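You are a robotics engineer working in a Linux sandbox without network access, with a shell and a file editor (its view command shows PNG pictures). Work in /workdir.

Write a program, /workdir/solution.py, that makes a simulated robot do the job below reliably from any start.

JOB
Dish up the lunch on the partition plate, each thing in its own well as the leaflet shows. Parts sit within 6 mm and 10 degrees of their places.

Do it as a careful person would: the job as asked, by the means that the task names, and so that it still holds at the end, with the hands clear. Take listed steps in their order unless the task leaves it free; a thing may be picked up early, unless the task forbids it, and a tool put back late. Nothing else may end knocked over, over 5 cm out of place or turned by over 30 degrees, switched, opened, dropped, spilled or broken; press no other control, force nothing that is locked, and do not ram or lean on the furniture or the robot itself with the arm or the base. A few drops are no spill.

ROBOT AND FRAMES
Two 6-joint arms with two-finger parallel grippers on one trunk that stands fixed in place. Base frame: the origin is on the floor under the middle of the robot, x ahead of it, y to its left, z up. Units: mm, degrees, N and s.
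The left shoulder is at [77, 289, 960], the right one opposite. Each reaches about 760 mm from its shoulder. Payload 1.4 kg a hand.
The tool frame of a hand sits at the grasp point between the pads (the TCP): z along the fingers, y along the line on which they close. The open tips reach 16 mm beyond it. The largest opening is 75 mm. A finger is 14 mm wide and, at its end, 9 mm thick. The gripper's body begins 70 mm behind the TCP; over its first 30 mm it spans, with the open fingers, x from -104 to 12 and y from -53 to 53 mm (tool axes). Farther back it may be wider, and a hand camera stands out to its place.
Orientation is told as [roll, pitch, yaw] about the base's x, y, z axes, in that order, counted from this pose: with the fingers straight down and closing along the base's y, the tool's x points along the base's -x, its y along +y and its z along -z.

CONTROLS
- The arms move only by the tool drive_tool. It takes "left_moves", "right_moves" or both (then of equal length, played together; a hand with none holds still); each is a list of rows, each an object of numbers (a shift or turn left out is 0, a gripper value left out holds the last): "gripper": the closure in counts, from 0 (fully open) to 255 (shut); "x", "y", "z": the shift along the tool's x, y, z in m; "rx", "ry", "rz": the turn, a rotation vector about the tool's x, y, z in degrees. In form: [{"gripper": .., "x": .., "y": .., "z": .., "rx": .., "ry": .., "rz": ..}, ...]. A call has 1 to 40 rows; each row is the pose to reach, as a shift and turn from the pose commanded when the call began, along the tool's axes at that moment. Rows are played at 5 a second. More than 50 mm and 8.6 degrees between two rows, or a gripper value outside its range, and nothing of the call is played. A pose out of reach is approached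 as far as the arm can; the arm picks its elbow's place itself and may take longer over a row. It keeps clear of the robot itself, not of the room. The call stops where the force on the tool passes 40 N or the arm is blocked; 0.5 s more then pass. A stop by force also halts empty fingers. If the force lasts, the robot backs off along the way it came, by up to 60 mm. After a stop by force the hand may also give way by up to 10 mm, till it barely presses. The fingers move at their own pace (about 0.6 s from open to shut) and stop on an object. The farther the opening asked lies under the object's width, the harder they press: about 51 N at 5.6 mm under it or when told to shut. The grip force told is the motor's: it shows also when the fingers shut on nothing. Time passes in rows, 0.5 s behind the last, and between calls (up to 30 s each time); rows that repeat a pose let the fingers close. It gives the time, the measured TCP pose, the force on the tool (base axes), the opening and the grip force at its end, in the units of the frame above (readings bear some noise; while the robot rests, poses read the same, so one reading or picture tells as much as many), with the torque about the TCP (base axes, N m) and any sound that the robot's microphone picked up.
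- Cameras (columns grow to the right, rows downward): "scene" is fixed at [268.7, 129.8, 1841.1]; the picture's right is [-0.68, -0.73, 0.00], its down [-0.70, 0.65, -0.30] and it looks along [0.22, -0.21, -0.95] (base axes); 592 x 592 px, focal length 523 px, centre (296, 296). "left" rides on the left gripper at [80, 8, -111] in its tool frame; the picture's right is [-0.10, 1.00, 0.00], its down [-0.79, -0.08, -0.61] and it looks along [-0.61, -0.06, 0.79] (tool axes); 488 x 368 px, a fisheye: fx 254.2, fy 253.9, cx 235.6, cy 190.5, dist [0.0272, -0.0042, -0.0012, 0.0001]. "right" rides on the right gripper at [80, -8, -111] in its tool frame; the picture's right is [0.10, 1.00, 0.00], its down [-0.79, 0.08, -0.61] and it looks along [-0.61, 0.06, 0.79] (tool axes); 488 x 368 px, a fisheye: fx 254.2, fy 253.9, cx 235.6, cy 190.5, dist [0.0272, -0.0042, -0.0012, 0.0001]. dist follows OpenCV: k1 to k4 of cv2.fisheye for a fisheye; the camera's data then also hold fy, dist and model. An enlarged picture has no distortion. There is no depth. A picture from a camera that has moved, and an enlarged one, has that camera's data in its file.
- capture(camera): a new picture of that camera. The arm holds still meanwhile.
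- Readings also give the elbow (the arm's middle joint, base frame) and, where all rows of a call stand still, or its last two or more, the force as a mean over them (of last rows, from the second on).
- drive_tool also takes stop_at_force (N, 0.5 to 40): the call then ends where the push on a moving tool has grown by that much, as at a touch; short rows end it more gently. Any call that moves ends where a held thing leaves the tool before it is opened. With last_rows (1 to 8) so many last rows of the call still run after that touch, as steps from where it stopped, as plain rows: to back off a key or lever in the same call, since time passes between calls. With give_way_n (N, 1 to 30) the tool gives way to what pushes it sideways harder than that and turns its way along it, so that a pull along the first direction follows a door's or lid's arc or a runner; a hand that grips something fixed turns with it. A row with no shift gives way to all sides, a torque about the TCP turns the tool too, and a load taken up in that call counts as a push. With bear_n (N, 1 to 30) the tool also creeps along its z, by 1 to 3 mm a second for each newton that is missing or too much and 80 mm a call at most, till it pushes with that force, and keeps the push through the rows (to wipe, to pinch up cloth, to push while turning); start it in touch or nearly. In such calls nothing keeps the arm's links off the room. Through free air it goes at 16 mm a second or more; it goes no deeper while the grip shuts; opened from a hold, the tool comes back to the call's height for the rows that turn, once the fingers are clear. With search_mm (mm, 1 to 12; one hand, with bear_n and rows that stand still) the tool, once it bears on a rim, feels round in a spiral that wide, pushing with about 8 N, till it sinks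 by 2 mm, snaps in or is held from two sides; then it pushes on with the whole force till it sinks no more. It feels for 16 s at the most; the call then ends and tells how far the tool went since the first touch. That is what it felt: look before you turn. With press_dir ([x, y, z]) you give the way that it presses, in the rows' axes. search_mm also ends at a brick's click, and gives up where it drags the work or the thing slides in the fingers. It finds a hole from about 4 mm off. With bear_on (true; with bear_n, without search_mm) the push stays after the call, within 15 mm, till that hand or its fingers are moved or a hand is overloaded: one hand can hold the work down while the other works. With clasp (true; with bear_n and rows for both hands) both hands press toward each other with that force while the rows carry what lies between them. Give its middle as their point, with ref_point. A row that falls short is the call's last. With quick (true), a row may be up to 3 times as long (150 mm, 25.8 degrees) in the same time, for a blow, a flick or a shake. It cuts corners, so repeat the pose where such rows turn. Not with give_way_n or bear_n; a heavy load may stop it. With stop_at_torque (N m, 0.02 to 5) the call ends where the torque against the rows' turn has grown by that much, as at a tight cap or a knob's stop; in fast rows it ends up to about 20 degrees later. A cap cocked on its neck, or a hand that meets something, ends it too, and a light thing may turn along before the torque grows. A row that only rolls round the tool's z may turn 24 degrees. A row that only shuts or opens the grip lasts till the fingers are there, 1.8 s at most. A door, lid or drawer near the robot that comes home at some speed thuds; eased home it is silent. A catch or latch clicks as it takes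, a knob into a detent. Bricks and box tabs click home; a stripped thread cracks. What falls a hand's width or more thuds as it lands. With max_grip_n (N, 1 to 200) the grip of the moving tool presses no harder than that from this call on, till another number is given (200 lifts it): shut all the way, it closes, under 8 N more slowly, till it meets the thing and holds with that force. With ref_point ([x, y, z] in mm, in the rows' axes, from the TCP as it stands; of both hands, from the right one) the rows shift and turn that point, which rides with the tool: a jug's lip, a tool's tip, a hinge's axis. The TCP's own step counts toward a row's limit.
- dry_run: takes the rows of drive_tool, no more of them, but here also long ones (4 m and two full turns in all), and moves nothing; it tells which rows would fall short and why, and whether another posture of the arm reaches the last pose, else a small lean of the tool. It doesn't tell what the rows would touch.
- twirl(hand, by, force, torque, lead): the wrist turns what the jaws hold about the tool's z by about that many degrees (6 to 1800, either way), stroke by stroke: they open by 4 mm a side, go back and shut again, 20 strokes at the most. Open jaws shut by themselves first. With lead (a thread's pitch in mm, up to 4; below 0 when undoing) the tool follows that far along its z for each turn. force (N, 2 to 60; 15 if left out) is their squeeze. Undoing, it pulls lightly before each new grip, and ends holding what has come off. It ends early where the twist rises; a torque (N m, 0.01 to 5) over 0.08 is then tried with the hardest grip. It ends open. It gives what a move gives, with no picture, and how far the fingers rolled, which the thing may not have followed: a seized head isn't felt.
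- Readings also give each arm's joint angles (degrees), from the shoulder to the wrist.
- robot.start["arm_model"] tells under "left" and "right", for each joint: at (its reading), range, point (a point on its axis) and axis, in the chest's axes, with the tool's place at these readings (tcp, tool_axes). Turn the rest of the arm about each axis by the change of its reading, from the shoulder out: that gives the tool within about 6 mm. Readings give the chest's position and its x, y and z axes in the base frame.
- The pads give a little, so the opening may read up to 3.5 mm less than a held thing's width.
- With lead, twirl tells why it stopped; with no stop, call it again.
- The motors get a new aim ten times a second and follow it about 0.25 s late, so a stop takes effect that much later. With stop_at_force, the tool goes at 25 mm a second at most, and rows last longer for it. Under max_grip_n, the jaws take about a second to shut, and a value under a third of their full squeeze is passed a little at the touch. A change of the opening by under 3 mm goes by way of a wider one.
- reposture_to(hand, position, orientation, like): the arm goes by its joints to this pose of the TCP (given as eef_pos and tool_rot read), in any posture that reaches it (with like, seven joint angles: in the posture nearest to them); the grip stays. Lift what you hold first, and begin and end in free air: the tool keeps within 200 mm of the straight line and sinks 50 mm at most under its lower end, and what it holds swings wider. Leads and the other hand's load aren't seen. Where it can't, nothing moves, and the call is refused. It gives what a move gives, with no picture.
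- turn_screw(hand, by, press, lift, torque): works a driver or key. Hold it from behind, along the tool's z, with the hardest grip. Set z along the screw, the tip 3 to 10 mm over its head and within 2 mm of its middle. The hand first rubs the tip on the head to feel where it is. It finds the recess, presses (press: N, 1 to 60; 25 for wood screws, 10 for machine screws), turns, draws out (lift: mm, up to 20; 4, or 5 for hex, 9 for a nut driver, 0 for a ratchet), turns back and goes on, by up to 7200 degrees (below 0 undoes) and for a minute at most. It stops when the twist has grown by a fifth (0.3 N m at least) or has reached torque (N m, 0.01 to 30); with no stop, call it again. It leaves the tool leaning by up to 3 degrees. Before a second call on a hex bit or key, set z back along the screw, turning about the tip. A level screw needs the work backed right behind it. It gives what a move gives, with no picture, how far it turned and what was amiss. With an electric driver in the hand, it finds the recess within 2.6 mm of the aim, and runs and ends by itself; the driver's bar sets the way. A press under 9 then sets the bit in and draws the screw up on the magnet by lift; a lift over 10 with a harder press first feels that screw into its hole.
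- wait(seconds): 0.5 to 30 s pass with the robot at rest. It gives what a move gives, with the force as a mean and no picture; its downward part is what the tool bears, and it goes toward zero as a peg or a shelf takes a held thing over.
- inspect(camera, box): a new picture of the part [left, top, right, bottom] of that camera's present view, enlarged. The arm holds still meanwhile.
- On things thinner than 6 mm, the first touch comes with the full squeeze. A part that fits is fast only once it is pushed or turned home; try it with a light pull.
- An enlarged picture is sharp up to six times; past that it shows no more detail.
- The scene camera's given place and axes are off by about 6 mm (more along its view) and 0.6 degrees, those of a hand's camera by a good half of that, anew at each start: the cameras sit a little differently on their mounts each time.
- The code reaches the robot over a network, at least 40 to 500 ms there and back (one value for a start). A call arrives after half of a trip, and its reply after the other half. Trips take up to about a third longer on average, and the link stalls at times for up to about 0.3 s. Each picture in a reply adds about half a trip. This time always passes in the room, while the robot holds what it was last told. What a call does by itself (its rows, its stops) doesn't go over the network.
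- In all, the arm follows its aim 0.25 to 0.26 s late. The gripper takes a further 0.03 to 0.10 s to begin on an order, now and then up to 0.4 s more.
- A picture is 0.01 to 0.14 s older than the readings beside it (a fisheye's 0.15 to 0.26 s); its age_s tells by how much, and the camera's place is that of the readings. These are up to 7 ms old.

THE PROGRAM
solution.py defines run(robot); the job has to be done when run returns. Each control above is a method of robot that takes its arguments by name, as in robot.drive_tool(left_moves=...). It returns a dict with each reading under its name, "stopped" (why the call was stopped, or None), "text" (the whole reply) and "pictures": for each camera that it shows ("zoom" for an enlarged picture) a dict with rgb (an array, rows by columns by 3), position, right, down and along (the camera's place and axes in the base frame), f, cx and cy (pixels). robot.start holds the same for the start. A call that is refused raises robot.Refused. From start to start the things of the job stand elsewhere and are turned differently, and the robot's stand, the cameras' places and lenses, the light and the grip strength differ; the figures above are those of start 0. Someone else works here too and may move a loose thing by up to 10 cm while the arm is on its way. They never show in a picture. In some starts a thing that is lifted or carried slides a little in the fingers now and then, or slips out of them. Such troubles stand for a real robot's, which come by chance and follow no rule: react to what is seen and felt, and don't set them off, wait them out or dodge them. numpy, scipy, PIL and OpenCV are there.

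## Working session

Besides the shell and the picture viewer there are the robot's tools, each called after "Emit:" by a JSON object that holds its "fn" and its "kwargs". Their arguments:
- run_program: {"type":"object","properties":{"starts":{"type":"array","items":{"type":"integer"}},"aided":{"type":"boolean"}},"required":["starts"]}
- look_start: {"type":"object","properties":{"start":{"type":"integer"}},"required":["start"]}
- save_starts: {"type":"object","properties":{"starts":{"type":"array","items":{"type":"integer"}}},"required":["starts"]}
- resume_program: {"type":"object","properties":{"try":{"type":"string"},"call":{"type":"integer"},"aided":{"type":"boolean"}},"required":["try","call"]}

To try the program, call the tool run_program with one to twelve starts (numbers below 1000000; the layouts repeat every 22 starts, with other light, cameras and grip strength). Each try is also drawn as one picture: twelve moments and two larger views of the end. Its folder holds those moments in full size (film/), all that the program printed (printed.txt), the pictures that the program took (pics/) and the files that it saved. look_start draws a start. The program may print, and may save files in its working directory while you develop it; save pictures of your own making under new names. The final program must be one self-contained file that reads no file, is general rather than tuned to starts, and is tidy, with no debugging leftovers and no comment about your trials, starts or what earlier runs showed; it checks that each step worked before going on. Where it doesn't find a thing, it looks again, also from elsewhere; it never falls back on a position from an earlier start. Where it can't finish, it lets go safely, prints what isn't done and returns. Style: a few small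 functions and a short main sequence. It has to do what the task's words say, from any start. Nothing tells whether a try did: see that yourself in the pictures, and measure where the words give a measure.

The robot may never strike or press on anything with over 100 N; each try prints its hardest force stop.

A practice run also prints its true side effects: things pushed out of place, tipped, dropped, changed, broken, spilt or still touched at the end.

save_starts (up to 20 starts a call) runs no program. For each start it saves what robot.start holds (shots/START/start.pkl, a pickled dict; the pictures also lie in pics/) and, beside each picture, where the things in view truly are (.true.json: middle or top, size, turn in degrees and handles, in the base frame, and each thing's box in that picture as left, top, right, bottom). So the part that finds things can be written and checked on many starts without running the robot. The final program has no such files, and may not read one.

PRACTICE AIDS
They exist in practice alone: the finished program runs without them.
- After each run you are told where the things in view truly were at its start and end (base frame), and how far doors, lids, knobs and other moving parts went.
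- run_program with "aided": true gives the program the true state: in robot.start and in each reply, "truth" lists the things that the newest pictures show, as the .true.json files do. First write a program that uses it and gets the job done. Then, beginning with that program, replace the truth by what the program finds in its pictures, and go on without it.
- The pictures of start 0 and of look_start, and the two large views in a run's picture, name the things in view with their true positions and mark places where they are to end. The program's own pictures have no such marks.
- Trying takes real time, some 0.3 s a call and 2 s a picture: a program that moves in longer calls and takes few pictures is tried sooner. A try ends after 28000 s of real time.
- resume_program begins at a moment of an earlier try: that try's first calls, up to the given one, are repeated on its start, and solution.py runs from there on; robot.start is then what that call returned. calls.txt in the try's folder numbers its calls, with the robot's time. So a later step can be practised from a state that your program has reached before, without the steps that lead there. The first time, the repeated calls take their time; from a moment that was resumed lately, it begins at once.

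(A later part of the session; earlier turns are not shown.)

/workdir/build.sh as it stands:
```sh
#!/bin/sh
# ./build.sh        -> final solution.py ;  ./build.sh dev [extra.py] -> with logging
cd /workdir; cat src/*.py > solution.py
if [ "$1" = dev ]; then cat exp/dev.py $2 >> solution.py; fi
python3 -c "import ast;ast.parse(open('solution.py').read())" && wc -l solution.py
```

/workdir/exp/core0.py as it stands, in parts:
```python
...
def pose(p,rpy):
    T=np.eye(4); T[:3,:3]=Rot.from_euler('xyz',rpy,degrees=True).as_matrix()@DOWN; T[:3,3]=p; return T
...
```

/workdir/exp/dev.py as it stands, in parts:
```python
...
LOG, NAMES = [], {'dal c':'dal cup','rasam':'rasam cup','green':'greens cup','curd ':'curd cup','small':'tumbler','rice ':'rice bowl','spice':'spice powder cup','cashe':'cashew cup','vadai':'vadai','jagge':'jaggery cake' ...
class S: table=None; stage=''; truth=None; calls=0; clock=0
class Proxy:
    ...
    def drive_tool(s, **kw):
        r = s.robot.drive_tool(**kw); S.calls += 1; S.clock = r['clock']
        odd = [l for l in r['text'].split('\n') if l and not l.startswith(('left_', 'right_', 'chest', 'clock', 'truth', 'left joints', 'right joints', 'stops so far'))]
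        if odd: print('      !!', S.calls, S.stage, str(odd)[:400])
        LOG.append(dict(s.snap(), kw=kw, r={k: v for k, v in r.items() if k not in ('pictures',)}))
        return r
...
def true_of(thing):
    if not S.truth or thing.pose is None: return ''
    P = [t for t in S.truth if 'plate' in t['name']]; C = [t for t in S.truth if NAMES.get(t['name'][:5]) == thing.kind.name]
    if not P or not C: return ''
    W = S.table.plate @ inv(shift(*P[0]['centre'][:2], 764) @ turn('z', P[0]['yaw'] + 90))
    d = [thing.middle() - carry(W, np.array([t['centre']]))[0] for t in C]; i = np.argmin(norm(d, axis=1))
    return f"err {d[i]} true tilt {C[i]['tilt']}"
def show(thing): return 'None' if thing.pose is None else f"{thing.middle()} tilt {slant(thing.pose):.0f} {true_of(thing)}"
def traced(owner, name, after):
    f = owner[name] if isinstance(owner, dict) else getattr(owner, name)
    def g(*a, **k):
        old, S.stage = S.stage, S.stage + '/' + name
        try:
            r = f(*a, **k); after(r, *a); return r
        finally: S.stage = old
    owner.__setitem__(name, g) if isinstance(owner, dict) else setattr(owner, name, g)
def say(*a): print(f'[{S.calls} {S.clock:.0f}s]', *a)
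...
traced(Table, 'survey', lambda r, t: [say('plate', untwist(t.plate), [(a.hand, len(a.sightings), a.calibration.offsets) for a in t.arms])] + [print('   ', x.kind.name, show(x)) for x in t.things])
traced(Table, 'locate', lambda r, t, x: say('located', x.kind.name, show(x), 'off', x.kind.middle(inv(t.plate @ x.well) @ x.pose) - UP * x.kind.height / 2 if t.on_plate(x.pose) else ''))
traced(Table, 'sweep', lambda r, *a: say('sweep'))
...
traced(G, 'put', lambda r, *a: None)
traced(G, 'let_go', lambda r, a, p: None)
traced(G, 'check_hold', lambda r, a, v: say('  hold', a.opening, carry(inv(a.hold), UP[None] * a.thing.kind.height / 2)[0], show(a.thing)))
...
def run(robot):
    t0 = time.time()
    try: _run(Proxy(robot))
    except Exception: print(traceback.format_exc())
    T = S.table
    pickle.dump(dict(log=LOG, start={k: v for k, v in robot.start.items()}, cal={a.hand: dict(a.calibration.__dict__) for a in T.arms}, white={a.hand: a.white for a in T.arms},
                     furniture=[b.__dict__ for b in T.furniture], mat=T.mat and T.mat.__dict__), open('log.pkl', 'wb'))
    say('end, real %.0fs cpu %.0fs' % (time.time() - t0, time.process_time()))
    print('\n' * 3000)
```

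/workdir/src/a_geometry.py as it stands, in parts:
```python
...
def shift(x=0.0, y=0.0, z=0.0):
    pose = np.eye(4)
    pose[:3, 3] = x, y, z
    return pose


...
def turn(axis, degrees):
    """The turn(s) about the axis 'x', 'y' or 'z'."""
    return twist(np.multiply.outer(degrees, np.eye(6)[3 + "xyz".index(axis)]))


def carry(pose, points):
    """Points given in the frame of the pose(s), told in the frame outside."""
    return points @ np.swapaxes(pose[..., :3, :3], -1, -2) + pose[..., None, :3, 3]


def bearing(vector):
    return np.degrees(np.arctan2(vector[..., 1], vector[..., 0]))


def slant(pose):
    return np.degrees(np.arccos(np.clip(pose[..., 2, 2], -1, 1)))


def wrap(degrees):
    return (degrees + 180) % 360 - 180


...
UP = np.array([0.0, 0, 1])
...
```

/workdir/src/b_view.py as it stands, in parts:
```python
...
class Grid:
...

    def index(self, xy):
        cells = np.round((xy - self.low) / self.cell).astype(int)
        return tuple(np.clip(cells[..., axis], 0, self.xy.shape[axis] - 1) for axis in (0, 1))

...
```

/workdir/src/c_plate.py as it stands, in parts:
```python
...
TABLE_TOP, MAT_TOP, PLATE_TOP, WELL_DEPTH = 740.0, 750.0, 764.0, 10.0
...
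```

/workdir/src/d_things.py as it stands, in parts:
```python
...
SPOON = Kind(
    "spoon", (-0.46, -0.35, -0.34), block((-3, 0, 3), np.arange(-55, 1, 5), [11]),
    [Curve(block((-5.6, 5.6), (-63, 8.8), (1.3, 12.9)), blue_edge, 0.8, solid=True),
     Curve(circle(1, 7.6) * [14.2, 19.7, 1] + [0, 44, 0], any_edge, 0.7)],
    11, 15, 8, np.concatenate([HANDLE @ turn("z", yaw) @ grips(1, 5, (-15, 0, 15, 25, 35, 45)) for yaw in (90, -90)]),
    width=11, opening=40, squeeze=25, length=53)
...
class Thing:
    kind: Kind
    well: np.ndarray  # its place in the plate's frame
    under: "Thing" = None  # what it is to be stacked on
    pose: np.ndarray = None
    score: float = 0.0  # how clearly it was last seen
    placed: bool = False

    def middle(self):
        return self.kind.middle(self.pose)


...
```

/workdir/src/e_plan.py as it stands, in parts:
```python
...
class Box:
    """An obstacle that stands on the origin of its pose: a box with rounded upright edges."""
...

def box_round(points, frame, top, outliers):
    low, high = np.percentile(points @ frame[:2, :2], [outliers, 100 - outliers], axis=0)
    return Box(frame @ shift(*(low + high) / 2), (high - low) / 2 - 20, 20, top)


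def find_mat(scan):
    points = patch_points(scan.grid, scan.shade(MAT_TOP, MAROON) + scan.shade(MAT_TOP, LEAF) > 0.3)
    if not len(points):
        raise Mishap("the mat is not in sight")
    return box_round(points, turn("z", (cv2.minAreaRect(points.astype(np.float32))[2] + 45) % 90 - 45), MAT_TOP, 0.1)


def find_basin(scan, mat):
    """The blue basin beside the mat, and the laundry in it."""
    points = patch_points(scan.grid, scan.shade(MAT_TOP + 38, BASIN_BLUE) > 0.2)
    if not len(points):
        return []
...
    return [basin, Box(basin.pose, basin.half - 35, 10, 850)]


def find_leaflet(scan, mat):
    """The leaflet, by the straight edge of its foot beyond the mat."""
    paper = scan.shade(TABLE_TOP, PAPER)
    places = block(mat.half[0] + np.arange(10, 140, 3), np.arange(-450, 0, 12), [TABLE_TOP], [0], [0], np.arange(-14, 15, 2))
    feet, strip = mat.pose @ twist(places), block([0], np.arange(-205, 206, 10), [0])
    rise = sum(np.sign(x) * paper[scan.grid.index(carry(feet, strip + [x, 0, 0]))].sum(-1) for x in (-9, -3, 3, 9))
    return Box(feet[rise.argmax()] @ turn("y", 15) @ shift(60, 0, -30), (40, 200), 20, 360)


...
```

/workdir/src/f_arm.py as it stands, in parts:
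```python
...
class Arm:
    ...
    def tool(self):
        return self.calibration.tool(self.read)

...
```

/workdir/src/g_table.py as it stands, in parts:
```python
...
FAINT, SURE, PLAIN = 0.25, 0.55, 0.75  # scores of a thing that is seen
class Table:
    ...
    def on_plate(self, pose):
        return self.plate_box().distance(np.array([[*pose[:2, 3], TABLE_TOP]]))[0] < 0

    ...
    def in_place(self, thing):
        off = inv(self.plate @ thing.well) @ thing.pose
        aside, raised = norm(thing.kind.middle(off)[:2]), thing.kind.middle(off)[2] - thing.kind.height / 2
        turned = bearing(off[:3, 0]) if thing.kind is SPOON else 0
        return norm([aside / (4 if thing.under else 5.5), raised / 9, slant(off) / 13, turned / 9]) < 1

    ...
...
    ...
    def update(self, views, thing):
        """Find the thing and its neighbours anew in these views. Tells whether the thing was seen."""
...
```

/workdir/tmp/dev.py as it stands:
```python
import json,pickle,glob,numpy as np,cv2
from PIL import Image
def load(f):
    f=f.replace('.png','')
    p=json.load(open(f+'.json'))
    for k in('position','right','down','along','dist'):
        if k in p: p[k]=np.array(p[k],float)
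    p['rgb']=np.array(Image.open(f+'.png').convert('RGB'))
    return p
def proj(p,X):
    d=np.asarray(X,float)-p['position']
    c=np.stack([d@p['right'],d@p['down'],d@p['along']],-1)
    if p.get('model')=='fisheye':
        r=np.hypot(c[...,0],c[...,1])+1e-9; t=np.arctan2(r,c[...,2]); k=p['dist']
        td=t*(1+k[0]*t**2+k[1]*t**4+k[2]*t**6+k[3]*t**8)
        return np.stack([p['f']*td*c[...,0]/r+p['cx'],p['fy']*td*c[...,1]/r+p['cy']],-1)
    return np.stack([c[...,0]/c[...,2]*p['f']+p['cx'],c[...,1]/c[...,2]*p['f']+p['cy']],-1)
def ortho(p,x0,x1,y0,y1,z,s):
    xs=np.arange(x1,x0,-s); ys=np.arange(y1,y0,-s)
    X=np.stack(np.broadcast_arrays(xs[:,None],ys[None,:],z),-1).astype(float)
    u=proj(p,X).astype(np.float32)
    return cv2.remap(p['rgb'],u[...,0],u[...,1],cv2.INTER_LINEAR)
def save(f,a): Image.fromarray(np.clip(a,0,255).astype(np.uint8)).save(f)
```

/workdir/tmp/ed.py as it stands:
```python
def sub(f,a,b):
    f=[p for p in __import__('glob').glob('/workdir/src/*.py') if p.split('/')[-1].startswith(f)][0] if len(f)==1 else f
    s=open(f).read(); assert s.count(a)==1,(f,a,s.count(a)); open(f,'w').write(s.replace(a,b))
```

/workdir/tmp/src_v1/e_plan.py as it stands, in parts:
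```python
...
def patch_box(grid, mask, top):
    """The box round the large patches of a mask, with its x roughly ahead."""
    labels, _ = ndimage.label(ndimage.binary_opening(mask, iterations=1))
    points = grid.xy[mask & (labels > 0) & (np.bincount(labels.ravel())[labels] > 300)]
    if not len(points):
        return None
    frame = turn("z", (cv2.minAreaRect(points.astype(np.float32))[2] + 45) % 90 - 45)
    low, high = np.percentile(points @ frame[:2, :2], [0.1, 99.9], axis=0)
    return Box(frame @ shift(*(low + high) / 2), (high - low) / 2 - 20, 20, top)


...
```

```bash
        view, pose = self.find_plate(arm)
        arm.sightings.append(sight(view, pose))
        plate, views = calibrate([arm], level(pose)), [view]
        ahead = shift(*plate[:3, 3]) @ turn("z", bearing(plate[:3, 3] - SHOULDERS[arm.hand]))
        for x, y, z, tilt, yaw in ((-40, 0, 110, 0, 70), (-60, 60, 100, 15, 35), (-30, 0, 110, 0, 0), (-40, 0, 110, 0, -70),
                                   (-60, -60, 100, 15, -35), (20, 0, 90, 40, 0), (-100, 0, 130, 25, 0)):
            view = self.view_from(arm, ahead @ tool_pose((x, y, z), 0, -tilt, yaw))
            if found := fit_plate(view, plate):
                views.append(view)
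                arm.sightings.append(sight(view, found.pose))
                plate = calibrate([arm], plate)
        for view in views:
            view.place()
        arm.white[:] = steel_colour(views, plate)
        self.plate = plate

    # -- the things

    def survey(self):
        """Calibrate the arms, and find the plate, the furniture and all the things."""
        for arm in self.arms:
            self.calibrate(arm)
        self.plate = calibrate(self.arms, self.plate)
        views = self.sweep()
        for view in views:
            if found := fit_plate(view, self.plate, 1):
                view.arm.sightings.append(sight(view, found.pose))
        self.plate = calibrate(self.arms, self.plate)
        for view in views:
            view.place()
        scan = Scan(views, Grid((150, -650), (930, 760)))
        self.mat = find_mat(scan)
        self.furniture = [slab(TABLE_TOP), find_leaflet(scan, self.mat), *find_basin(scan, self.mat)]
        self.search(views, self.things, FAINT)
        for thing in self.things:
            if thing.score < PLAIN:
                self.locate(thing, views)

    def finds(self, views, wanted, around=None):
        """Pairs of fit and kind, the best first, for these things anywhere on the table or round a point."""
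        low, high = self.mat.pose[:2, 3] - self.mat.half - 90, self.mat.pose[:2, 3] + self.mat.half + (220, 90)
        if around is not None:
            low, high = np.maximum(low, around[:2] - 230), np.minimum(high, around[:2] + 230)
        scan = Scan(views, Grid(low, np.maximum(high, low + 60)))
        points = np.insert(scan.grid.xy, 2, PLATE_TOP + 1, axis=-1)
        room = np.all([box.distance(points) > 10 for box in self.furniture + ROBOT], axis=0)
        plate = self.plate_box().distance(points - 25 * UP) < 0
        finds = [(examine(views, kind, guess), kind) for kind in dict.fromkeys(thing.kind for thing in wanted)
                 for guess in scan.guesses(kind, [room & ~plate, plate])]
        return sorted(finds, key=lambda find: -find[0].score)

    def is_free(self, kind, pose, but):
        return not any(overlap(kind, pose, other) for other in self.others(but))

    def search(self, views, wanted, least, around=None):
        """Set the poses of those of the things that are found with that score. Gives the rest."""
        wanted = list(wanted)
        for found, kind in self.finds(views, wanted, around) if wanted else ():
            thing = next((thing for thing in wanted if thing.kind is kind), None)
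            if thing and found.score > least and self.is_free(kind, found.pose, wanted):
                thing.pose, thing.score = found.pose, found.score
                wanted.remove(thing)
        return wanted

    def update(self, views, thing):
        """Find the thing and its neighbours anew in these views. Tells whether the thing was seen."""
        around, unsure = thing.middle(), []
        if self.on_plate(thing.pose):
            self.refit_plate(views)
        near = [other for other in self.others([thing]) if not other.placed and norm(other.middle() - around) < 170]
        for other in thing, *near:
            found = examine(views, other.kind, other.pose)
            if found.score > SURE and self.is_free(other.kind, found.pose, [other]):
                other.pose, other.score = found.pose, found.score
            elif other is thing or found.count > 40 and found.score < FAINT:
                unsure.append(other)
        return thing not in self.search(views, unsure, SURE, around)

    def confirm(self, thing):
        """Look closely at where the thing is thought to be, and follow it if it is near there."""
        for spins in (-40, 40), (70, 0, -70), (-40, 40):
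            before = thing.middle()
            if self.update(self.look_at(before, spins), thing) and norm((thing.middle() - before)[:2]) < 25:
                return True
        thing.pose = None
        return False

    def locate(self, thing, views=None):
        """Find the thing where it was last seen, or else anywhere on the table. Tells whether it was found."""
        if thing.pose is not None and self.confirm(thing):
            return True
        for offset in 0, 30, -30:
            finds = [found for found, kind in self.finds(views or self.sweep(offset), [thing])
                     if found.score > 0.1 and self.is_free(kind, found.pose, [thing])]
            for found in finds[:3]:
                thing.pose = found.pose
                if self.confirm(thing):
                    return True
            views = None
        return False

    def inspect(self):
        """Look over the whole plate, and unmark the things that no longer seem to be in their wells."""
        corners = carry(self.plate, np.array([[60, 90, 15], [-70, 90, 15], [-70, -90, 15], [60, -90, 15]]))
        views = [view for corner in corners for view in self.look_at(corner, (0,))]
        hidden = [thing.under for thing in self.things if thing.placed]
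        for thing in self.things:
            if thing.placed and thing not in hidden:
                best = best_views(views, thing.kind, thing.pose, 1) or views
                self.refit_plate(best)
                found = examine(best, thing.kind, thing.pose)
                thing.placed = found.score > SURE and self.in_place(replace(thing, pose=found.pose))
E
cat > src/h_job.py <<'E'


# ---------------------------------------------------------------- picking and placing

def backed(tool, distance):
    """The tool moved up by that much, in the plane between its fingers."""
    way = UP - tool[2, 1] * tool[:3, 1]
    return shift(*way * distance / way[2]) @ tool


def clear_of(thing, tool):
    """The tool moved up till its fingertips are over the thing."""
    return backed(tool, carry(thing.pose, thing.kind.body())[:, 2].max() - tool[2, 3] + 32)


def squared(hold):
    """The hold on the spoon once the closing fingers have turned it square to them."""
    return HANDLE @ turn("z", 90 - (bearing(hold[:3, 1]) + 90) % 180) @ inv(HANDLE) @ hold


def check_hold(arm, view):
    """See how the held thing sits between the fingers."""
    kind, guess = arm.thing.kind, view.tool @ inv(arm.hold)
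    if abs(arm.opening - kind.width) > 0.2 * kind.width + 3:
        raise Mishap("the fingers do not hold it")
    leeway = [3, 3, 2, 3, 0.01, 4] if kind is SPOON else [3, 3, 3, 4, 4, 0.01]
    found = fit_widely([view], guess, kind.curves, leeway, PLAIN, 8)
    hold = inv(found.pose) @ view.tool
    if found.score > SURE and gap(hold, arm.hold)[0] < 14:
        arm.thing.pose, arm.hold = found.pose, hold
    elif kind is RICE:
        raise Mishap("it is not seen in the fingers")


def aim(table, arm, thing, tool):
    """Come over the thing and correct the grip by a last look."""
    kind = thing.kind
    view = table.view_from(arm, clear_of(thing, tool))
    leeway = [4, 4, 1.2, 0.3, 0.3, 2 if kind is SPOON else 0.01]
    found = fit_widely([view], thing.pose, kind.curves, [2, 4, 4, 3, 0.3, 0.01] if is_lying(kind, thing.pose) else leeway, PLAIN, 4)
    if found.score < 0.45 or gap(found.pose, thing.pose)[0] > 12:
        raise Mishap("it is not where it was")
    tool, thing.pose = found.pose @ inv(thing.pose) @ tool, found.pose
    return tool


def pick(table, arm, thing, tool):
    kind, tool = thing.kind, aim(table, arm, thing, tool)
    arm.set_fingers(kind.opening)
    arm.settle(backed(clear_of(thing, tool), -6))
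    arm.reach(backed(tool, 5), stop_at_force=25)
    arm.lower(tool)
    arm.set_fingers(0, kind.squeeze)
    before, hold = thing.pose, inv(thing.pose) @ arm.tool()
    arm.thing, arm.hold, arm.origin = thing, squared(hold) if kind is SPOON else hold, arm.tool()
    arm.reach(backed(arm.tool(), 25))
    view = arm.view()
    try:
        check_hold(arm, view)
    except Mishap:
        if fit([view], before, kind.curves, [3, 3, 1, 1, 1, 1]).score > SURE:
            arm.thing, thing.pose = None, before
        raise


def put(table, arm, place):
    """Set the held thing down at that place of the plate's frame."""
    thing = arm.thing
    for _ in range(4):
        (tool,), (cost,) = grip_costs(table, arm, thing, table.plate @ place, arm.hold[None])
        if cost > 80:
            raise Mishap("its place is out of reach with this grip")
        target = inv(table.plate) @ tool @ inv(arm.hold)
        table.travel(arm, shift(z=50) @ tool)
        for rise in 16, 4:
            view = arm.view()
            check_hold(arm, view)
            if not table.refit_plate([view]) and rise == 16:
                raise Mishap("the plate is not where it was")
            goal = table.plate @ target @ arm.hold
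            if (gap(goal, tool) > (12, 10)).any():
                break
            arm.reach(shift(z=rise) @ goal, stop_at_force=25)
        else:
            arm.lower(goal)
            let_go(arm)
            thing.pose = table.plate @ place
            return
    raise Mishap("it does not keep still in the fingers")


def let_go(arm):
    thing, arm.thing = arm.thing, None
    arm.set_fingers(thing.kind.opening)
    arm.reach(clear_of(thing, arm.tool()))


def put_back(table, arm):
    """Set the held thing down where it came from, or where it touches on the way down."""
    table.travel(arm, backed(arm.origin, 30))
    with suppress(Mishap):
        arm.reach(arm.origin, stop_at_force=15)
    if arm.thing:
        let_go(arm)


def recover(table):
    """After a mishap: empty the hand, back off upward, and make sure of the plate."""
    arm = table.working
    for _ in range(3):
        with suppress(Mishap):
            if arm.thing:
                put_back(table, arm)
            if arm.tool()[2, 3] < 850:
                arm.reach(backed(arm.tool(), 30))
            return table.move_plate(level(table.find_plate(arm)[1]))
    if arm.thing:
        let_go(arm)


def serve(table, thing):
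    """Bring one thing to its well, till it is seen to sit there."""
    if thing.under:
        if not thing.under.placed:
            return
        thing.well[:2, 3] = (thing.under.well + inv(table.plate) @ thing.under.pose)[:2, 3] / 2
    for _ in range(9):
        try:
            if not table.locate(thing):
                return
            thing.placed = table.in_place(thing)
            if thing.placed:
                return
            arm, tool, place = plan(table, thing)
            pick(table, arm, thing, tool)
            put(table, arm, place)
        except Mishap as mishap:
            print(f"{thing.kind.name}: {mishap}")
            recover(table)


def run(robot):
    table = Table(robot)
    try:
        table.survey()
        for _ in range(2):
            for thing in table.things:
                if not thing.placed:
                    serve(table, thing)
            table.inspect()
        for arm in table.arms:
            table.park(arm)
    except Mishap as mishap:
        print(f"Stopped: {mishap}")
    for thing in table.things:
        if not thing.placed:
            print(f"Not done: the {thing.kind.name} is not seen in its well.")
E
cat > tmp/e4.py <<'E'
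exec(open('tmp/ed.py').read())
sub('a','from copy import copy\nfrom dataclasses import dataclass\n','from contextlib import suppress\nfrom copy import copy\nfrom dataclasses import dataclass, replace\n')
sub('b','''    def __init__(self, picture, read, opening, calibration, white):
        self.lens, self.read, self.white = picture, read, white
        self.place(calibration)''','''    def __init__(self, picture, arm):
        self.lens, self.arm, self.read, self.white = picture, arm, arm.read, arm.white
        self.place()''')
sub('b','finger(opening, 1), finger(opening, -1), block','finger(arm.opening, 1), finger(arm.opening, -1), block')
sub('b','''    def place(self, calibration):
        self.tool = calibration.tool(self.read)
        self.camera = self.tool @ calibration.mount''','''    def place(self):
        """Set the true poses by the arm's present calibration."""
        self.tool = self.arm.calibration.tool(self.read)
        self.camera = self.tool @ self.arm.calibration.mount''')
sub('f','View(picture, self.read, self.opening, self.calibration, self.white)','View(picture, self)')
sub('h','''        for _ in range(2):
            for thing in table.things:
                if not thing.placed:
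                    serve(table, thing)
            table.inspect()
''','''        serve_all(table)
        table.inspect()
        serve_all(table)
''')
sub('h','''def run(robot):''','''def serve_all(table):
    for thing in table.things:
        if not thing.placed:
            serve(table, thing)


def run(robot):''')
sub('tmp/lib.py',"def mkview(e,cal): return View(e['pic'],rd(e),e['r'][e['hand']+'_grip_width'],cal,np.zeros(3,np.float32))","from types import SimpleNamespace as NS\ndef mkview(e,cal): return View(e['pic'],NS(read=rd(e),opening=e['r'][e['hand']+'_grip_width'],calibration=cal,white=np.zeros(3,np.float32)))")
sub('tmp/lib.py',"View(e['pic'],told_camera(e['pic'])@inv(c.told_mount),e['opening'],c,D['white'][e['hand']])","View(e['pic'],NS(read=told_camera(e['pic'])@inv(c.told_mount),opening=e['opening'],calibration=c,white=D['white'][e['hand']]))")
sub('tmp/t23.py',"x.kind.opening()","x.kind.opening"); sub('tmp/t23.py',"grip_costs(arm,x.kind,T.plate@place,hold[None],T,B)","grip_costs(T,arm,x,T.plate@place,(squared(hold) if x.kind is SPOON else hold)[None])")
E
python3 tmp/e4.py; cat > tmp/t40.py <<'E'
__name__='x'; exec(open('tmp/t16.py').read())
st=pickle.load(open('shots/8/start.pkl','rb'))
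for s in sys.argv[1:]:
    V,TR,W=surveys(s); t0=time.time(); T=Table(NS(start=st)); T.plate=W@true_plate(TR)
    scan=Scan(V,Grid((150,-650),(930,760))); T.mat=find_mat(scan); T.furniture=[slab(740),find_leaflet(scan,T.mat),*find_basin(scan,T.mat)]
    b=T.furniture[2]; print('---',s,'mat',T.mat.pose[:2,3],T.mat.half+20,'basin edge - mat edge %.0f'%(b.pose[1,3]-b.half[1]-T.mat.pose[1,3]-T.mat.half[1]-40),b.pose[:2,3],b.half,'leaflet',T.furniture[1].pose[:2,3])
    T.search(V,T.things,FAINT); out=[]
    for x in T.things:
        if x.pose is None: out.append(x.kind.name[:5]+' NONE'); continue
        C=[t for t in TR if KN.get(NAMES.get(t['name'][:5])) is x.kind]; d=[x.middle()-carry(W,np.array([t['centre']]))[0] for t in C]; i=np.argmin(norm(d,axis=1))
        if x.score<.8 or norm(d[i])>7 or abs(slant(x.pose)-C[i]['tilt'])>6: out.append('%s %.2f %s t%.0f/%d'%(x.kind.name[:5],x.score,np.round(d[i]).astype(int),slant(x.pose),C[i]['tilt']))
    print(' | '.join(out),'%.0fs'%(time.time()-t0))
E
(python3 tmp/t40.py 012 0 2 > tmp/o1 2>&1 &  python3 tmp/t40.py 6 7 9 11 > tmp/o2 2>&1; wait); cat tmp/o1 tmp/o2 | cut -c1-330
```

```text
Traceback (most recent call last):
  File "/workdir/tmp/t40.py", line 1, in <module>
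    __name__='x'; exec(open('tmp/t16.py').read())
                  ~~~~^^^^^^^^^^^^^^^^^^^^^^^^^^^
  File "<string>", line 1, in <module>
  File "<string>", line 2, in <module>
  File "/workdir/src/d_things.py", line 110, in <module>
    @dataclass(eq=False)
     ~~~~~~~~~^^^^^^^^^^
AttributeError: 'NoneType' object has no attribute '__dict__'. Did you mean: '__dir__'?
Traceback (most recent call last):
  File "/workdir/tmp/t40.py", line 1, in <module>
    __name__='x'; exec(open('tmp/t16.py').read())
                  ~~~~^^^^^^^^^^^^^^^^^^^^^^^^^^^
  File "<string>", line 1, in <module>
  File "<string>", line 2, in <module>
  File "/workdir/src/d_things.py", line 110, in <module>
    @dataclass(eq=False)
     ~~~~~~~~~^^^^^^^^^^
AttributeError: 'NoneType' object has no attribute '__dict__'. Did you mean: '__dir__'?
```

```bash
cd /workdir && export OMP_NUM_THREADS=1; sed -i 's/under: "Thing" = None  # what it is to be stacked on/under: object = None  # the thing that it is to be stacked on/' src/d_things.py
(python3 tmp/t40.py 012 0 2 > tmp/o1 2>&1 &  python3 tmp/t40.py 6 7 9 11 > tmp/o2 2>&1; wait); cat tmp/o1 tmp/o2 | cut -c1-330
```

```text
Traceback (most recent call last):
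  File "/workdir/tmp/t40.py", line 5, in <module>
    scan=Scan(V,Grid((150,-650),(930,760))); T.mat=find_mat(scan); T.furniture=[slab(740),find_leaflet(scan,T.mat),*find_basin(scan,T.mat)]
                                                                                          ~~~~~~~~~~~~^^^^^^^^^^^^
  File "/workdir/src/e_plan.py", line 59, in find_leaflet
    rise = sum(np.sign(x) * paper[scan.grid.index(carry(feet, strip + [x, 0, 0]))].sum(-1) for x in (-9, -3, 3, 9))
  File "/workdir/src/e_plan.py", line 59, in <genexpr>
    rise = sum(np.sign(x) * paper[scan.grid.index(carry(feet, strip + [x, 0, 0]))].sum(-1) for x in (-9, -3, 3, 9))
                                  ~~~~~~~~~~~~~~~^^^^^^^^^^^^^^^^^^^^^^^^^^^^^^^^
  File "/workdir/src/b_view.py", line 84, in index
    cells = np.round((xy - self.low) / self.cell).astype(int)
                      ~~~^~~~~~~~~~
ValueError: operands could not be broadcast together with shapes (25080,42,3) (2,) 
Traceback (most recent call last):
  File "/workdir/tmp/t40.py", line 5, in <module>
    scan=Scan(V,Grid((150,-650),(930,760))); T.mat=find_mat(scan); T.furniture=[slab(740),find_leaflet(scan,T.mat),*find_basin(scan,T.mat)]
                                                                                          ~~~~~~~~~~~~^^^^^^^^^^^^
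  File "/workdir/src/e_plan.py", line 59, in find_leaflet
    rise = sum(np.sign(x) * paper[scan.grid.index(carry(feet, strip + [x, 0, 0]))].sum(-1) for x in (-9, -3, 3, 9))
  File "/workdir/src/e_plan.py", line 59, in <genexpr>
    rise = sum(np.sign(x) * paper[scan.grid.index(carry(feet, strip + [x, 0, 0]))].sum(-1) for x in (-9, -3, 3, 9))
                                  ~~~~~~~~~~~~~~~^^^^^^^^^^^^^^^^^^^^^^^^^^^^^^^^
  File "/workdir/src/b_view.py", line 84, in index
    cells = np.round((xy - self.low) / self.cell).astype(int)
                      ~~~^~~~~~~~~~
ValueError: operands could not be broadcast together with shapes (25080,42,3) (2,) 
```

```bash
cd /workdir && export OMP_NUM_THREADS=1; python3 - <<'E'
exec(open('tmp/ed.py').read())
sub('b','''    def index(self, xy):
        cells = np.round((xy - self.low)''','''    def index(self, points):
        cells = np.round((points[..., :2] - self.low)''')
E
(python3 tmp/t40.py 012 0 2 > tmp/o1 2>&1 &  python3 tmp/t40.py 6 7 9 11 > tmp/o2 2>&1; wait); cat tmp/o1 tmp/o2 | cut -c1-330
```

```text
--- 012 mat [409.97  10.42] [171.84 434.94] basin edge - mat edge -9 [426.39 556.2 ] [162.98  99.84] leaflet [ 692.65 -225.21]
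rasam 0.77 [ 1  1 -1] t0/0 | tumbl 0.76 [-1  0 -1] t0/0 | cashe NONE 50s
--- 0 mat [535.24 -45.7 ] [183.72 426.28] basin edge - mat edge 21 [556.66 539.07] [160.9 117.4] leaflet [ 831.8  -249.89]
tumbl 0.39 [ -13 -533   14] t15/85 | rice  0.59 [ 0 -4  3] t0/0 | cashe 0.43 [2 1 5] t0/0 | jagge 0.66 [5 2 0] t0/0 | vadai 0.66 [-5  2  1] t0/0 | jagge 0.52 [-4  1  4] t8/0 | spoon 0.76 [6 1 0] t0/0 | sesam 0.72 [-2 -1 -1] t0/0 | sesam 0.61 [-18  12  13] t0/0 47s
--- 2 mat [454.5  32.5] [175.5 427.5] basin edge - mat edge 15 [480.63 577.  ] [186.37  82.  ] leaflet [ 744.92 -160.25]
tumbl 0.55 [ 2 -2 -5] t85/85 | rice  0.80 [ 2  1 -2] t10/9 55s
--- 6 mat [412.5  23.5] [178.5 427.5] basin edge - mat edge 18 [423. 583.] [163.  94.] leaflet [ 679.16 -212.25]
rasam 0.70 [ 0  2 -2] t18/19 | tumbl 0.32 [22  0 -1] t85/85 49s
--- 7 mat [410.32  74.08] [172.09 431.39] basin edge - mat edge 7 [445.32 606.46] [180.08  73.59] leaflet [ 690.77 -139.46]
curd  0.72 [ 0  2 -1] t0/0 | tumbl 0.74 [ 0  1 -2] t0/0 | rice  0.77 [ 2  2 -2] t0/0 46s
--- 9 mat [415.5 -33.5] [169.5 430.5] basin edge - mat edge 21 [442.5 557.5] [161.5 119.5] leaflet [ 693.92 -214.25]
tumbl 0.59 [-1  2 -3] t0/0 | rice  0.37 [-7 -8  9] t0/0 | jagge 0.79 [ 0 -3  0] t0/0 44s
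--- 11 mat [406.5  73. ] [172.5 429. ] basin edge - mat edge 6 [421.5 596.5] [158.5  68.5] leaflet [ 721.07 -109.5 ]
rasam 0.75 [ 0  1 -1] t0/0 | tumbl 0.29 [  50 -719  -29] t87/0 44s
```

```bash
cd /workdir && export OMP_NUM_THREADS=1; (python3 tmp/t23.py 0 2 4 6 8 > tmp/o1 2>&1 &  python3 tmp/t23.py 10 14 17 19 1 > tmp/o2 2>&1; wait); cat tmp/o1 tmp/o2 | cut -c1-200
```

```text
0 10s curd  l[  0   0 -93]0>[   0    0 -100]0 r[  0 -50   0]0>[  0 -50  50]1
    tumbl l[  0 -55   0]11>[  0 -55 -90]2 r[  0  31 -90]1>[  0 -55  50]0
2 10s tumbl l[  0 -34  -6]3>[  0 -34 -75]1 r[  0  26 -75]0>[  0 -60 -50]0
    vadai r[0 6 0]0>[  0  25 130]1 l[  0 -10 -30]0>[  0 -10   0]1
4 5s vadai r[  0   0 -80]0>[  0   0 120]1 l[  0 -10 -30]0>[  0 -10   0]0
6 10s tumbl l[-12 -33   9]2>[   0  -34 -120]0 r[  0 -51  60]1>[  0  35 -90]0
8 4s 
10 10s tumbl FAIL
    vadai r[  0   0 -63]0>[  0   0 120]1 l[  0 -10 -30]0>[  0 -10   0]0
14 4s 
17 4s 
19 10s tumbl l[  0 -34  12]1>[   0  -34 -105]1 r[  0 -51  75]1>[  0  35 -90]0
1 5s 
```

```bash
cd /workdir && export OMP_NUM_THREADS=1; python3 - <<'E'
exec(open('tmp/ed.py').read())
sub('e','''def box_round(points, frame, top, outliers):
    low, high = np.percentile(points @ frame[:2, :2], [outliers, 100 - outliers], axis=0)
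    return Box(frame @ shift(*(low + high) / 2), (high - low) / 2 - 20, 20, top)


''','')
sub('e','''    return box_round(points, turn("z", (cv2.minAreaRect(points.astype(np.float32))[2] + 45) % 90 - 45), MAT_TOP, 0.1)
''','''    frame = turn("z", (cv2.minAreaRect(points.astype(np.float32))[2] + 45) % 90 - 45)
    low, high = np.percentile(points @ frame[:2, :2], [0.1, 99.9], axis=0)
    return Box(frame @ shift(*(low + high) / 2), (high - low) / 2, 0, MAT_TOP)
''')
sub('e','''def find_basin(scan, mat):
    """The blue basin beside the mat, and the laundry in it."""''','''def find_basin(scan):
    """The blue basin on the left, and the laundry in it."""''')
sub('e','''    basin = box_round(points, turn("z", bearing(mat.pose[:3, 0])), MAT_TOP + 44, 2)
    return [basin, Box(basin.pose, basin.half - 35, 10, 850)]''','''    rows = np.unique(points[:, 0])
    middle = shift((rows[0] + rows[-1]) / 2, np.median([points[points[:, 0] == x, 1].min() for x in rows]) + 130)
    return [Box(middle, (200, 110), 20, 794), Box(middle, (160, 70), 20, 850)]''')
sub('e','mat.half[0] + np.arange(10, 140, 3)','mat.half[0] + np.arange(-10, 120, 3)')
sub('g','find_basin(scan, self.mat)','find_basin(scan)')
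sub('g','self.mat.pose[:2, 3] - self.mat.half - 90, self.mat.pose[:2, 3] + self.mat.half + (220, 90)','self.mat.pose[:2, 3] - self.mat.half - 70, self.mat.pose[:2, 3] + self.mat.half + (200, 70)')
sub('tmp/t40.py','find_basin(scan,T.mat)','find_basin(scan)'); sub('tmp/t40.py','T.mat.half[1]-40','T.mat.half[1]-20'); sub('tmp/t40.py','T.search(V,T.things,FAINT); out=[]','continue')
d='exp/dev.py'
sub(d,"traced(Table, 'locate', lambda r, t, x: say('located', x.kind.name, show(x), 'off', x.kind.middle(inv(t.plate @ x.well) @ x.pose) - UP * x.kind.height / 2 if t.on_plate(x.pose) else ''))",
"""traced(Table, 'locate', lambda r, t, x, *a: say('located', x.kind.name, show(x), *(('off', x.kind.middle(inv(t.plate @ x.well) @ x.pose) - UP * x.kind.height / 2, 'OK' if t.in_place(x) else 'NOT') if r and t.on_plate(x.pose) else ())))
traced(Table, 'update', lambda r, t, v, x: r or say('  not seen', x.kind.name))
traced(Table, 'inspect', lambda r, t: say('inspected', [x.kind.name for x in t.things if not x.placed]))
traced(G, 'recover', lambda *a: None)
traced(G, 'aim', lambda r, t, a, x, tool: say('  aim', r[:3, 3] - tool[:3, 3]))""")
sub(d,"traced(G, 'let_go', lambda r, a, p: None)","traced(G, 'let_go', lambda r, a: None)")
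sub(d,'''f"{thing.middle()} tilt {slant(thing.pose):.0f} {true_of(thing)}"''','''f"{thing.score:.2f} {thing.middle()} t{slant(thing.pose):.0f} {true_of(thing)}"''')
sub(d,'''f"err {d[i]} true tilt {C[i]['tilt']}"''','''f"err {d[i]} t{C[i]['tilt']}"''')
sub(d,"if l and not l.startswith(('left_',","if l and not l.startswith(('stopped in', 'left_',")
sub(d,"    print('\\n' * 3000)","""    if S.truth:
        last = {}
        for e in LOG[-60:]:
            if e.get('truth'): last.update({n: [t for t in e['truth'] if t['name'] == n] for n in {t['name'] for t in e['truth']}})
        P = last['partition plate'][0]; P = shift(*P['centre'][:2], 764) @ turn('z', P['yaw'] + 90)
        for x in T.things:
            C = [t for n in last for t in last[n] if NAMES.get(n[:5]) == x.kind.name]
            if C:
                d = [carry(inv(P @ x.well), np.array([t['centre']]))[0] - UP * x.kind.height / 2 for t in C]; i = np.argmin(norm(d, axis=1))
                print('FINAL', x.kind.name, d[i], 'tilt', C[i]['tilt'], 'yaw %.0f' % wrap(C[i]['yaw'] + 90 - bearing(P[:3, 0])) if x.kind is SPOON else '', 'BAD' if norm(d[i]) > 5 or C[i]['tilt'] > 8 else '')
    print('\\n' * 3000)""")
E
python3 tmp/t40.py 012 0 2 6 7 9 11; ./build.sh dev
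```

```text
--- 012 mat [409.97  10.42] [191.84 454.94] basin edge - mat edge 15 [436.5 590. ] (200, 110) leaflet [ 692.65 -225.21]
--- 0 mat [535.24 -45.7 ] [203.72 446.28] basin edge - mat edge 19 [571.5 530. ] (200, 110) leaflet [ 831.8  -249.89]
--- 2 mat [454.5  32.5] [195.5 447.5] basin edge - mat edge 15 [481.5 605. ] (200, 110) leaflet [ 744.92 -160.25]
--- 6 mat [412.5  23.5] [198.5 447.5] basin edge - mat edge 18 [426. 599.] (200, 110) leaflet [ 679.16 -212.25]
--- 7 mat [410.32  74.08] [192.09 451.39] basin edge - mat edge 9 [441. 644.] (200, 110) leaflet [ 690.77 -139.46]
--- 9 mat [415.5 -33.5] [189.5 450.5] basin edge - mat edge 21 [466.5 548. ] (200, 110) leaflet [ 693.92 -214.25]
--- 11 mat [406.5  73. ] [192.5 449. ] basin edge - mat edge 6 [430.5 638. ] (200, 110) leaflet [ 721.07 -109.5 ]
1473 solution.py
```

Emit:
{"fn": "run_program", "kwargs": {"starts": [2,8,10,1], "aided": true}}

```text
start 2: the program ran to its end; ended at 5370 s after 2221 calls; force stops 0; side effects: none; picture: runs/013_start2/film.png
truly, at the start (base frame, mm): partition plate middle [440.0, 20.0, 757.0], turned -90.0 degrees; dal cup middle [520.0, 260.0, 769.0], turned 131.0 degrees; rasam cup middle [310.0, 311.0, 769.0], turned -112.0 degrees; greens cup middle [430.0, 280.0, 769.0], turned -90.0 degrees; curd cup middle [408.0, 388.0, 769.0], turned 94.0 degrees; small tumbler middle [684.0, 177.0, 766.0], turned 84.0 degrees; rice bowl middle [655.0, 371.0, 768.0], turned -109.0 degrees; spice powder cup middle [521.0, -298.0, 763.0], turned -90.0 degrees; cashew cup middle [542.0, -408.0, 763.0], turned 49.0 degrees; vadai middle [273.0, -277.0, 756.0], turned -66.0 degrees; jaggery cake middle [299.0, -383.0, 758.0], turned -77.0 degrees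; sesame ball middle [613.0, -184.0, 766.0], turned -141.0 degrees; vadai middle [447.0, -378.0, 759.0], turned 49.0 degrees; jaggery cake middle [441.0, -242.0, 758.0], turned 139.0 degrees; sesame ball middle [363.0, -334.0, 766.0], turned 83.0 degrees; blue-handled spoon middle [605.0, -290.0, 757.0], turned -90.0 degrees
truly, at the end (base frame, mm): partition plate middle [492.0, 81.0, 757.0], turned -92.0 degrees; dal cup middle [596.0, 220.0, 773.0], turned 78.0 degrees; rasam cup middle [594.0, 148.0, 773.0], turned 107.0 degrees; greens cup middle [592.0, 76.0, 773.0], turned 126.0 degrees; curd cup middle [590.0, 7.0, 773.0], turned 52.0 degrees; small tumbler middle [514.0, 105.0, 787.0], turned -88.0 degrees; rice bowl middle [649.0, 289.0, 774.0], turned -167.0 degrees; spice powder cup middle [512.0, -54.0, 767.0], turned -41.0 degrees; cashew cup middle [438.0, -52.0, 767.0], turned -47.0 degrees; vadai middle [521.0, 216.0, 782.0], turned 64.0 degrees; jaggery cake middle [445.0, 217.0, 778.0], turned 41.0 degrees; sesame ball middle [373.0, -50.0, 770.0], turned -61.0 degrees; vadai middle [521.0, 214.0, 763.0], turned 8.0 degrees; jaggery cake middle [447.0, 220.0, 762.0], turned 80.0 degrees; sesame ball middle [384.0, 222.0, 770.0], turned 161.0 degrees; blue-handled spoon middle [381.0, 82.0, 761.0], turned -93.0 degrees

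start 8: the program ran to its end; ended at 1738 s after 866 calls; force stops 0; side effects: none; picture: runs/013_start8/film.png
truly, at the start (base frame, mm): partition plate middle [390.0, 20.0, 757.0], turned -90.0 degrees; dal cup middle [380.0, 390.0, 769.0], turned -90.0 degrees; rasam cup middle [238.0, 279.0, 769.0], turned -164.0 degrees; greens cup middle [388.0, 306.0, 769.0], turned 60.0 degrees; curd cup middle [284.0, 422.0, 769.0], turned 156.0 degrees; small tumbler middle [544.0, 250.0, 787.0], turned 163.0 degrees; rice bowl middle [558.0, 384.0, 771.0], turned -105.0 degrees; spice powder cup middle [485.0, -230.0, 763.0], turned -90.0 degrees; cashew cup middle [479.0, -427.0, 759.0], turned 23.0 degrees; vadai middle [320.0, -215.0, 759.0], turned -2.0 degrees; jaggery cake middle [249.0, -387.0, 758.0], turned 169.0 degrees; sesame ball middle [319.0, -303.0, 766.0], turned 24.0 degrees; vadai middle [464.0, -324.0, 759.0], turned -47.0 degrees; jaggery cake middle [345.0, -390.0, 758.0], turned 29.0 degrees; sesame ball middle [401.0, -242.0, 766.0], turned -99.0 degrees; blue-handled spoon middle [565.0, -253.0, 757.0], turned -81.0 degrees
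truly, at the end (base frame, mm): partition plate middle [390.0, 20.0, 757.0], turned -90.0 degrees; dal cup middle [488.0, 165.0, 773.0], turned -130.0 degrees; rasam cup middle [489.0, 92.0, 773.0], turned -31.0 degrees; greens cup middle [487.0, 19.0, 773.0], turned -60.0 degrees; curd cup middle [488.0, -53.0, 773.0], turned 16.0 degrees; small tumbler middle [489.0, -124.0, 791.0], turned 122.0 degrees; rice bowl middle [379.0, 20.0, 775.0], turned -110.0 degrees; spice powder cup middle [415.0, -116.0, 767.0], turned 79.0 degrees; cashew cup middle [340.0, -116.0, 767.0], turned 117.0 degrees; vadai middle [406.0, 157.0, 782.0], turned 158.0 degrees; jaggery cake middle [342.0, 155.0, 762.0], turned -70.0 degrees; sesame ball middle [278.0, 158.0, 770.0], turned 155.0 degrees; vadai middle [413.0, 158.0, 763.0], turned -80.0 degrees; jaggery cake middle [339.0, 151.0, 778.0], turned 57.0 degrees; sesame ball middle [276.0, -116.0, 770.0], turned -21.0 degrees; blue-handled spoon middle [279.0, 19.0, 761.0], turned -90.0 degrees

start 10: the program ran to its end; ended at 1834 s after 724 calls; force stops 0; side effects: none; picture: runs/013_start10/film.png
truly, at the start (base frame, mm): partition plate middle [490.0, 70.0, 757.0], turned -90.0 degrees; dal cup middle [541.0, 469.0, 769.0], turned -155.0 degrees; rasam cup middle [369.0, 320.0, 769.0], turned 5.0 degrees; greens cup middle [493.0, 298.0, 769.0], turned -77.0 degrees; curd cup middle [380.0, 458.0, 769.0], turned -46.0 degrees; small tumbler middle [730.0, 119.0, 765.0], turned 49.0 degrees; rice bowl middle [684.0, 437.0, 771.0], turned 19.0 degrees; spice powder cup middle [630.0, -374.0, 759.0], turned -99.0 degrees; cashew cup middle [585.0, -290.0, 763.0], turned -90.0 degrees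; vadai middle [321.0, -171.0, 755.0], turned -52.0 degrees; jaggery cake middle [398.0, -340.0, 758.0], turned 104.0 degrees; sesame ball middle [440.0, -248.0, 766.0], turned 179.0 degrees; vadai middle [502.0, -340.0, 759.0], turned -133.0 degrees; jaggery cake middle [514.0, -180.0, 758.0], turned -1.0 degrees; sesame ball middle [595.0, -214.0, 766.0], turned 15.0 degrees; blue-handled spoon middle [655.0, -240.0, 757.0], turned -90.0 degrees
truly, at the end (base frame, mm): partition plate middle [490.0, 70.0, 757.0], turned -90.0 degrees; dal cup middle [590.0, 213.0, 773.0], turned 126.0 degrees; rasam cup middle [588.0, 141.0, 773.0], turned -135.0 degrees; greens cup middle [588.0, 69.0, 773.0], turned 134.0 degrees; curd cup middle [589.0, -3.0, 773.0], turned 176.0 degrees; small tumbler middle [730.0, 119.0, 765.0], turned 49.0 degrees; rice bowl middle [476.0, 69.0, 775.0], turned -16.0 degrees; spice powder cup middle [516.0, -66.0, 767.0], turned 2.0 degrees; cashew cup middle [441.0, -65.0, 767.0], turned -99.0 degrees; vadai middle [517.0, 206.0, 782.0], turned 140.0 degrees; jaggery cake middle [438.0, 205.0, 762.0], turned 84.0 degrees; sesame ball middle [380.0, -65.0, 770.0], turned -41.0 degrees; vadai middle [514.0, 206.0, 763.0], turned -39.0 degrees; jaggery cake middle [440.0, 204.0, 778.0], turned -40.0 degrees; sesame ball middle [380.0, 206.0, 770.0], turned -24.0 degrees; blue-handled spoon middle [380.0, 67.0, 761.0], turned -90.0 degrees

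start 1: the program ran to its end; ended at 1643 s after 760 calls; force stops 0; side effects: none; picture: runs/013_start1/film.png
truly, at the start (base frame, mm): partition plate middle [395.0, 43.0, 757.0], turned 176.0 degrees; dal cup middle [352.0, 459.0, 769.0], turned -117.0 degrees; rasam cup middle [258.0, 352.0, 769.0], turned -125.0 degrees; greens cup middle [244.0, 259.0, 769.0], turned 47.0 degrees; curd cup middle [237.0, 450.0, 769.0], turned 175.0 degrees; small tumbler middle [567.0, 266.0, 787.0], turned -4.0 degrees; rice bowl middle [591.0, 380.0, 769.0], turned -10.0 degrees; spice powder cup middle [477.0, -185.0, 763.0], turned 19.0 degrees; cashew cup middle [483.0, -284.0, 763.0], turned -90.0 degrees; vadai middle [240.0, -177.0, 759.0], turned 2.0 degrees; jaggery cake middle [264.0, -335.0, 758.0], turned -117.0 degrees; sesame ball middle [345.0, -300.0, 766.0], turned -87.0 degrees; vadai middle [403.0, -321.0, 759.0], turned -87.0 degrees; jaggery cake middle [333.0, -163.0, 758.0], turned -78.0 degrees; sesame ball middle [274.0, -243.0, 766.0], turned 5.0 degrees; blue-handled spoon middle [553.0, -233.0, 757.0], turned -90.0 degrees
truly, at the end (base frame, mm): partition plate middle [395.0, 41.0, 757.0], turned 176.0 degrees; dal cup middle [532.0, -70.0, 773.0], turned 118.0 degrees; rasam cup middle [461.0, -63.0, 773.0], turned 110.0 degrees; greens cup middle [389.0, -58.0, 773.0], turned -158.0 degrees; curd cup middle [317.0, -52.0, 773.0], turned -141.0 degrees; small tumbler middle [243.0, -47.0, 791.0], turned -159.0 degrees; rice bowl middle [397.0, 54.0, 775.0], turned -57.0 degrees; spice powder cup middle [260.0, 27.0, 767.0], turned 111.0 degrees; cashew cup middle [266.0, 103.0, 767.0], turned -37.0 degrees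; vadai middle [527.0, 5.0, 782.0], turned -33.0 degrees; jaggery cake middle [538.0, 77.0, 778.0], turned -108.0 degrees; sesame ball middle [539.0, 143.0, 770.0], turned -153.0 degrees; vadai middle [528.0, 6.0, 763.0], turned -2.0 degrees; jaggery cake middle [537.0, 80.0, 762.0], turned -152.0 degrees; sesame ball middle [269.0, 161.0, 770.0], turned 5.0 degrees; blue-handled spoon middle [402.0, 152.0, 761.0], turned 174.0 degrees
```

```bash
cd /workdir; cat > brief.sh <<'E'
#!/bin/sh
# brief.sh RUNDIR : only the unusual lines
grep -v '^$' /workdir/runs/$1*/printed.txt -h | grep -v '  hold \|  aim \|^    \w.* [01]\.[89]. \[\|^    \w.* 1\... \[\|plan .* well$\| OK$\|FINAL.* $' | grep -v 'located.* \(0\.[7-9]\|1\.\).*t[0-9]*$' | cut -c1-${2:-170}
E
chmod +x brief.sh; ./brief.sh 013_start2 | head -100
```

```text
[69 142s] sweep
[73 185s] located tumbler 0.61 [682.2 189.9 761.9] t83 err [ 3.4 -0.  -4.1] t85
[73 185s] plate [437.6  28.6 764.    0.    0.    1. ] [('left', 13, array([ 0.4, -0.3, -0.4,  1.3,  1.9,  3.3])), ('right', 13, array([ 1.1, -0.8, -0.4, -1.3,  0.1,  0.3]
    tumbler 0.61 [682.2 189.9 761.9] t83 err [ 3.4 -0.  -4.1] t85
dal cup: stopped in row 1 (left hand): the held thing left the tool; the commanded pose is now the measured one
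curd cup: stopped in row 35 (left hand): the held thing left the tool; the commanded pose is now the measured one
[248 550s] located tumbler 0.56 [682.5 189.6 762. ] t83 err [ 5.1 -0.  -2.6] t85
[248 550s]   plan left [679.2 189.9 768.7] [ -0.4 -37.1  -5.1] rest [-21.8  34.7  13.2] -75
[273 600s]   not seen tumbler
[280 622s]   not seen tumbler
[285 638s]   not seen tumbler
[319 701s] sweep
[324 727s]   not seen tumbler
[332 746s]   not seen tumbler
[337 761s]   not seen tumbler
[350 808s]   not seen tumbler
[355 824s]   not seen tumbler
[360 850s]   not seen tumbler
[366 873s]   not seen tumbler
[370 889s]   not seen tumbler
[404 944s] sweep
[409 971s]   not seen tumbler
[417 990s]   not seen tumbler
[422 1004s]   not seen tumbler
[428 1032s]   not seen tumbler
[434 1052s]   not seen tumbler
[438 1067s]   not seen tumbler
[449 1109s]   not seen tumbler
[453 1125s]   not seen tumbler
[486 1185s] sweep
[491 1212s]   not seen tumbler
[499 1238s]   not seen tumbler
[504 1259s]   not seen tumbler
[510 1290s]   not seen tumbler
[516 1313s]   not seen tumbler
[521 1330s]   not seen tumbler
[525 1346s]   not seen tumbler
[531 1361s]   not seen tumbler
[535 1375s]   not seen tumbler
[535 1375s] located tumbler None
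rice bowl: stopped in row 14 (left hand): the held thing left the tool; the commanded pose is now the measured one
rice bowl: the fingers do not hold it
rice bowl: stopped in row 8 (left hand): the held thing left the tool; the commanded pose is now the measured one
rice bowl: it is not seen in the fingers
rice bowl: it is not seen in the fingers
rice bowl: it is not seen in the fingers
rice bowl: it is not seen in the fingers
rice bowl: it is not seen in the fingers
rice bowl: stopped in row 14 (left hand): the held thing left the tool; the commanded pose is now the measured one
[899 2162s]   plan right [ 278.7 -272.3  768.3] [-1.2  5.9 -0.5] rest [-72. -74.   0.] 0
[921 2204s] located vadai 0.94 [368.2 -45.1 771.8] t0 err [ 1.5  2.1 -1.3] t0 off [ -97.9 -205.7  -11.4] NOT
[937 2234s] plate refit failed
vadai: the plate is not where it was
[949 2266s] located vadai 0.99 [368.6 -50.3 772.6] t0 err [ 1.7 -1.4 -0.9] t0 off [-139.8 -276.3  -11. ] NOT
[1096 2592s] inspected ['curd cup', 'tumbler', 'rice bowl', 'jaggery cake', 'sesame ball']
[1100 2606s]   not seen curd cup
[1107 2625s]   not seen curd cup
[1111 2639s]   not seen curd cup
[1145 2698s] sweep
[1149 2714s]   not seen curd cup
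[1190 2790s] sweep
[1196 2813s]   not seen tumbler
[1202 2839s]   not seen tumbler
[1207 2860s]   not seen tumbler
[1212 2882s]   not seen tumbler
[1218 2897s]   not seen tumbler
[1222 2910s]   not seen tumbler
[1226 2927s]   not seen tumbler
[1232 2946s]   not seen tumbler
[1236 2961s]   not seen tumbler
[1269 3015s] sweep
[1274 3038s]   not seen tumbler
[1282 3055s]   not seen tumbler
[1287 3068s]   not seen tumbler
[1295 3090s]   not seen tumbler
[1303 3113s]   not seen tumbler
[1310 3131s]   not seen tumbler
[1315 3156s]   not seen tumbler
[1321 3175s]   not seen tumbler
[1325 3190s]   not seen tumbler
[1358 3247s] sweep
[1363 3272s]   not seen tumbler
[1370 3295s]   not seen tumbler
[1375 3314s]   not seen tumbler
[1381 3341s]   not seen tumbler
[1387 3363s]   not seen tumbler
[1392 3379s]   not seen tumbler
[1397 3399s]   not seen tumbler
[1403 3418s]   not seen tumbler
[1407 3432s]   not seen tumbler
[1407 3432s] located tumbler None
[1412 3452s]   not seen rice bowl
[1420 3469s]   not seen rice bowl
[1424 3482s]   not seen rice bowl
[1458 3538s] sweep
[1463 3557s]   not seen rice bowl
[1470 3574s]   not seen rice bowl
[1475 3587s]   not seen rice bowl
[1480 3607s]   not seen rice bowl
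[1486 3626s]   not seen rice bowl
```

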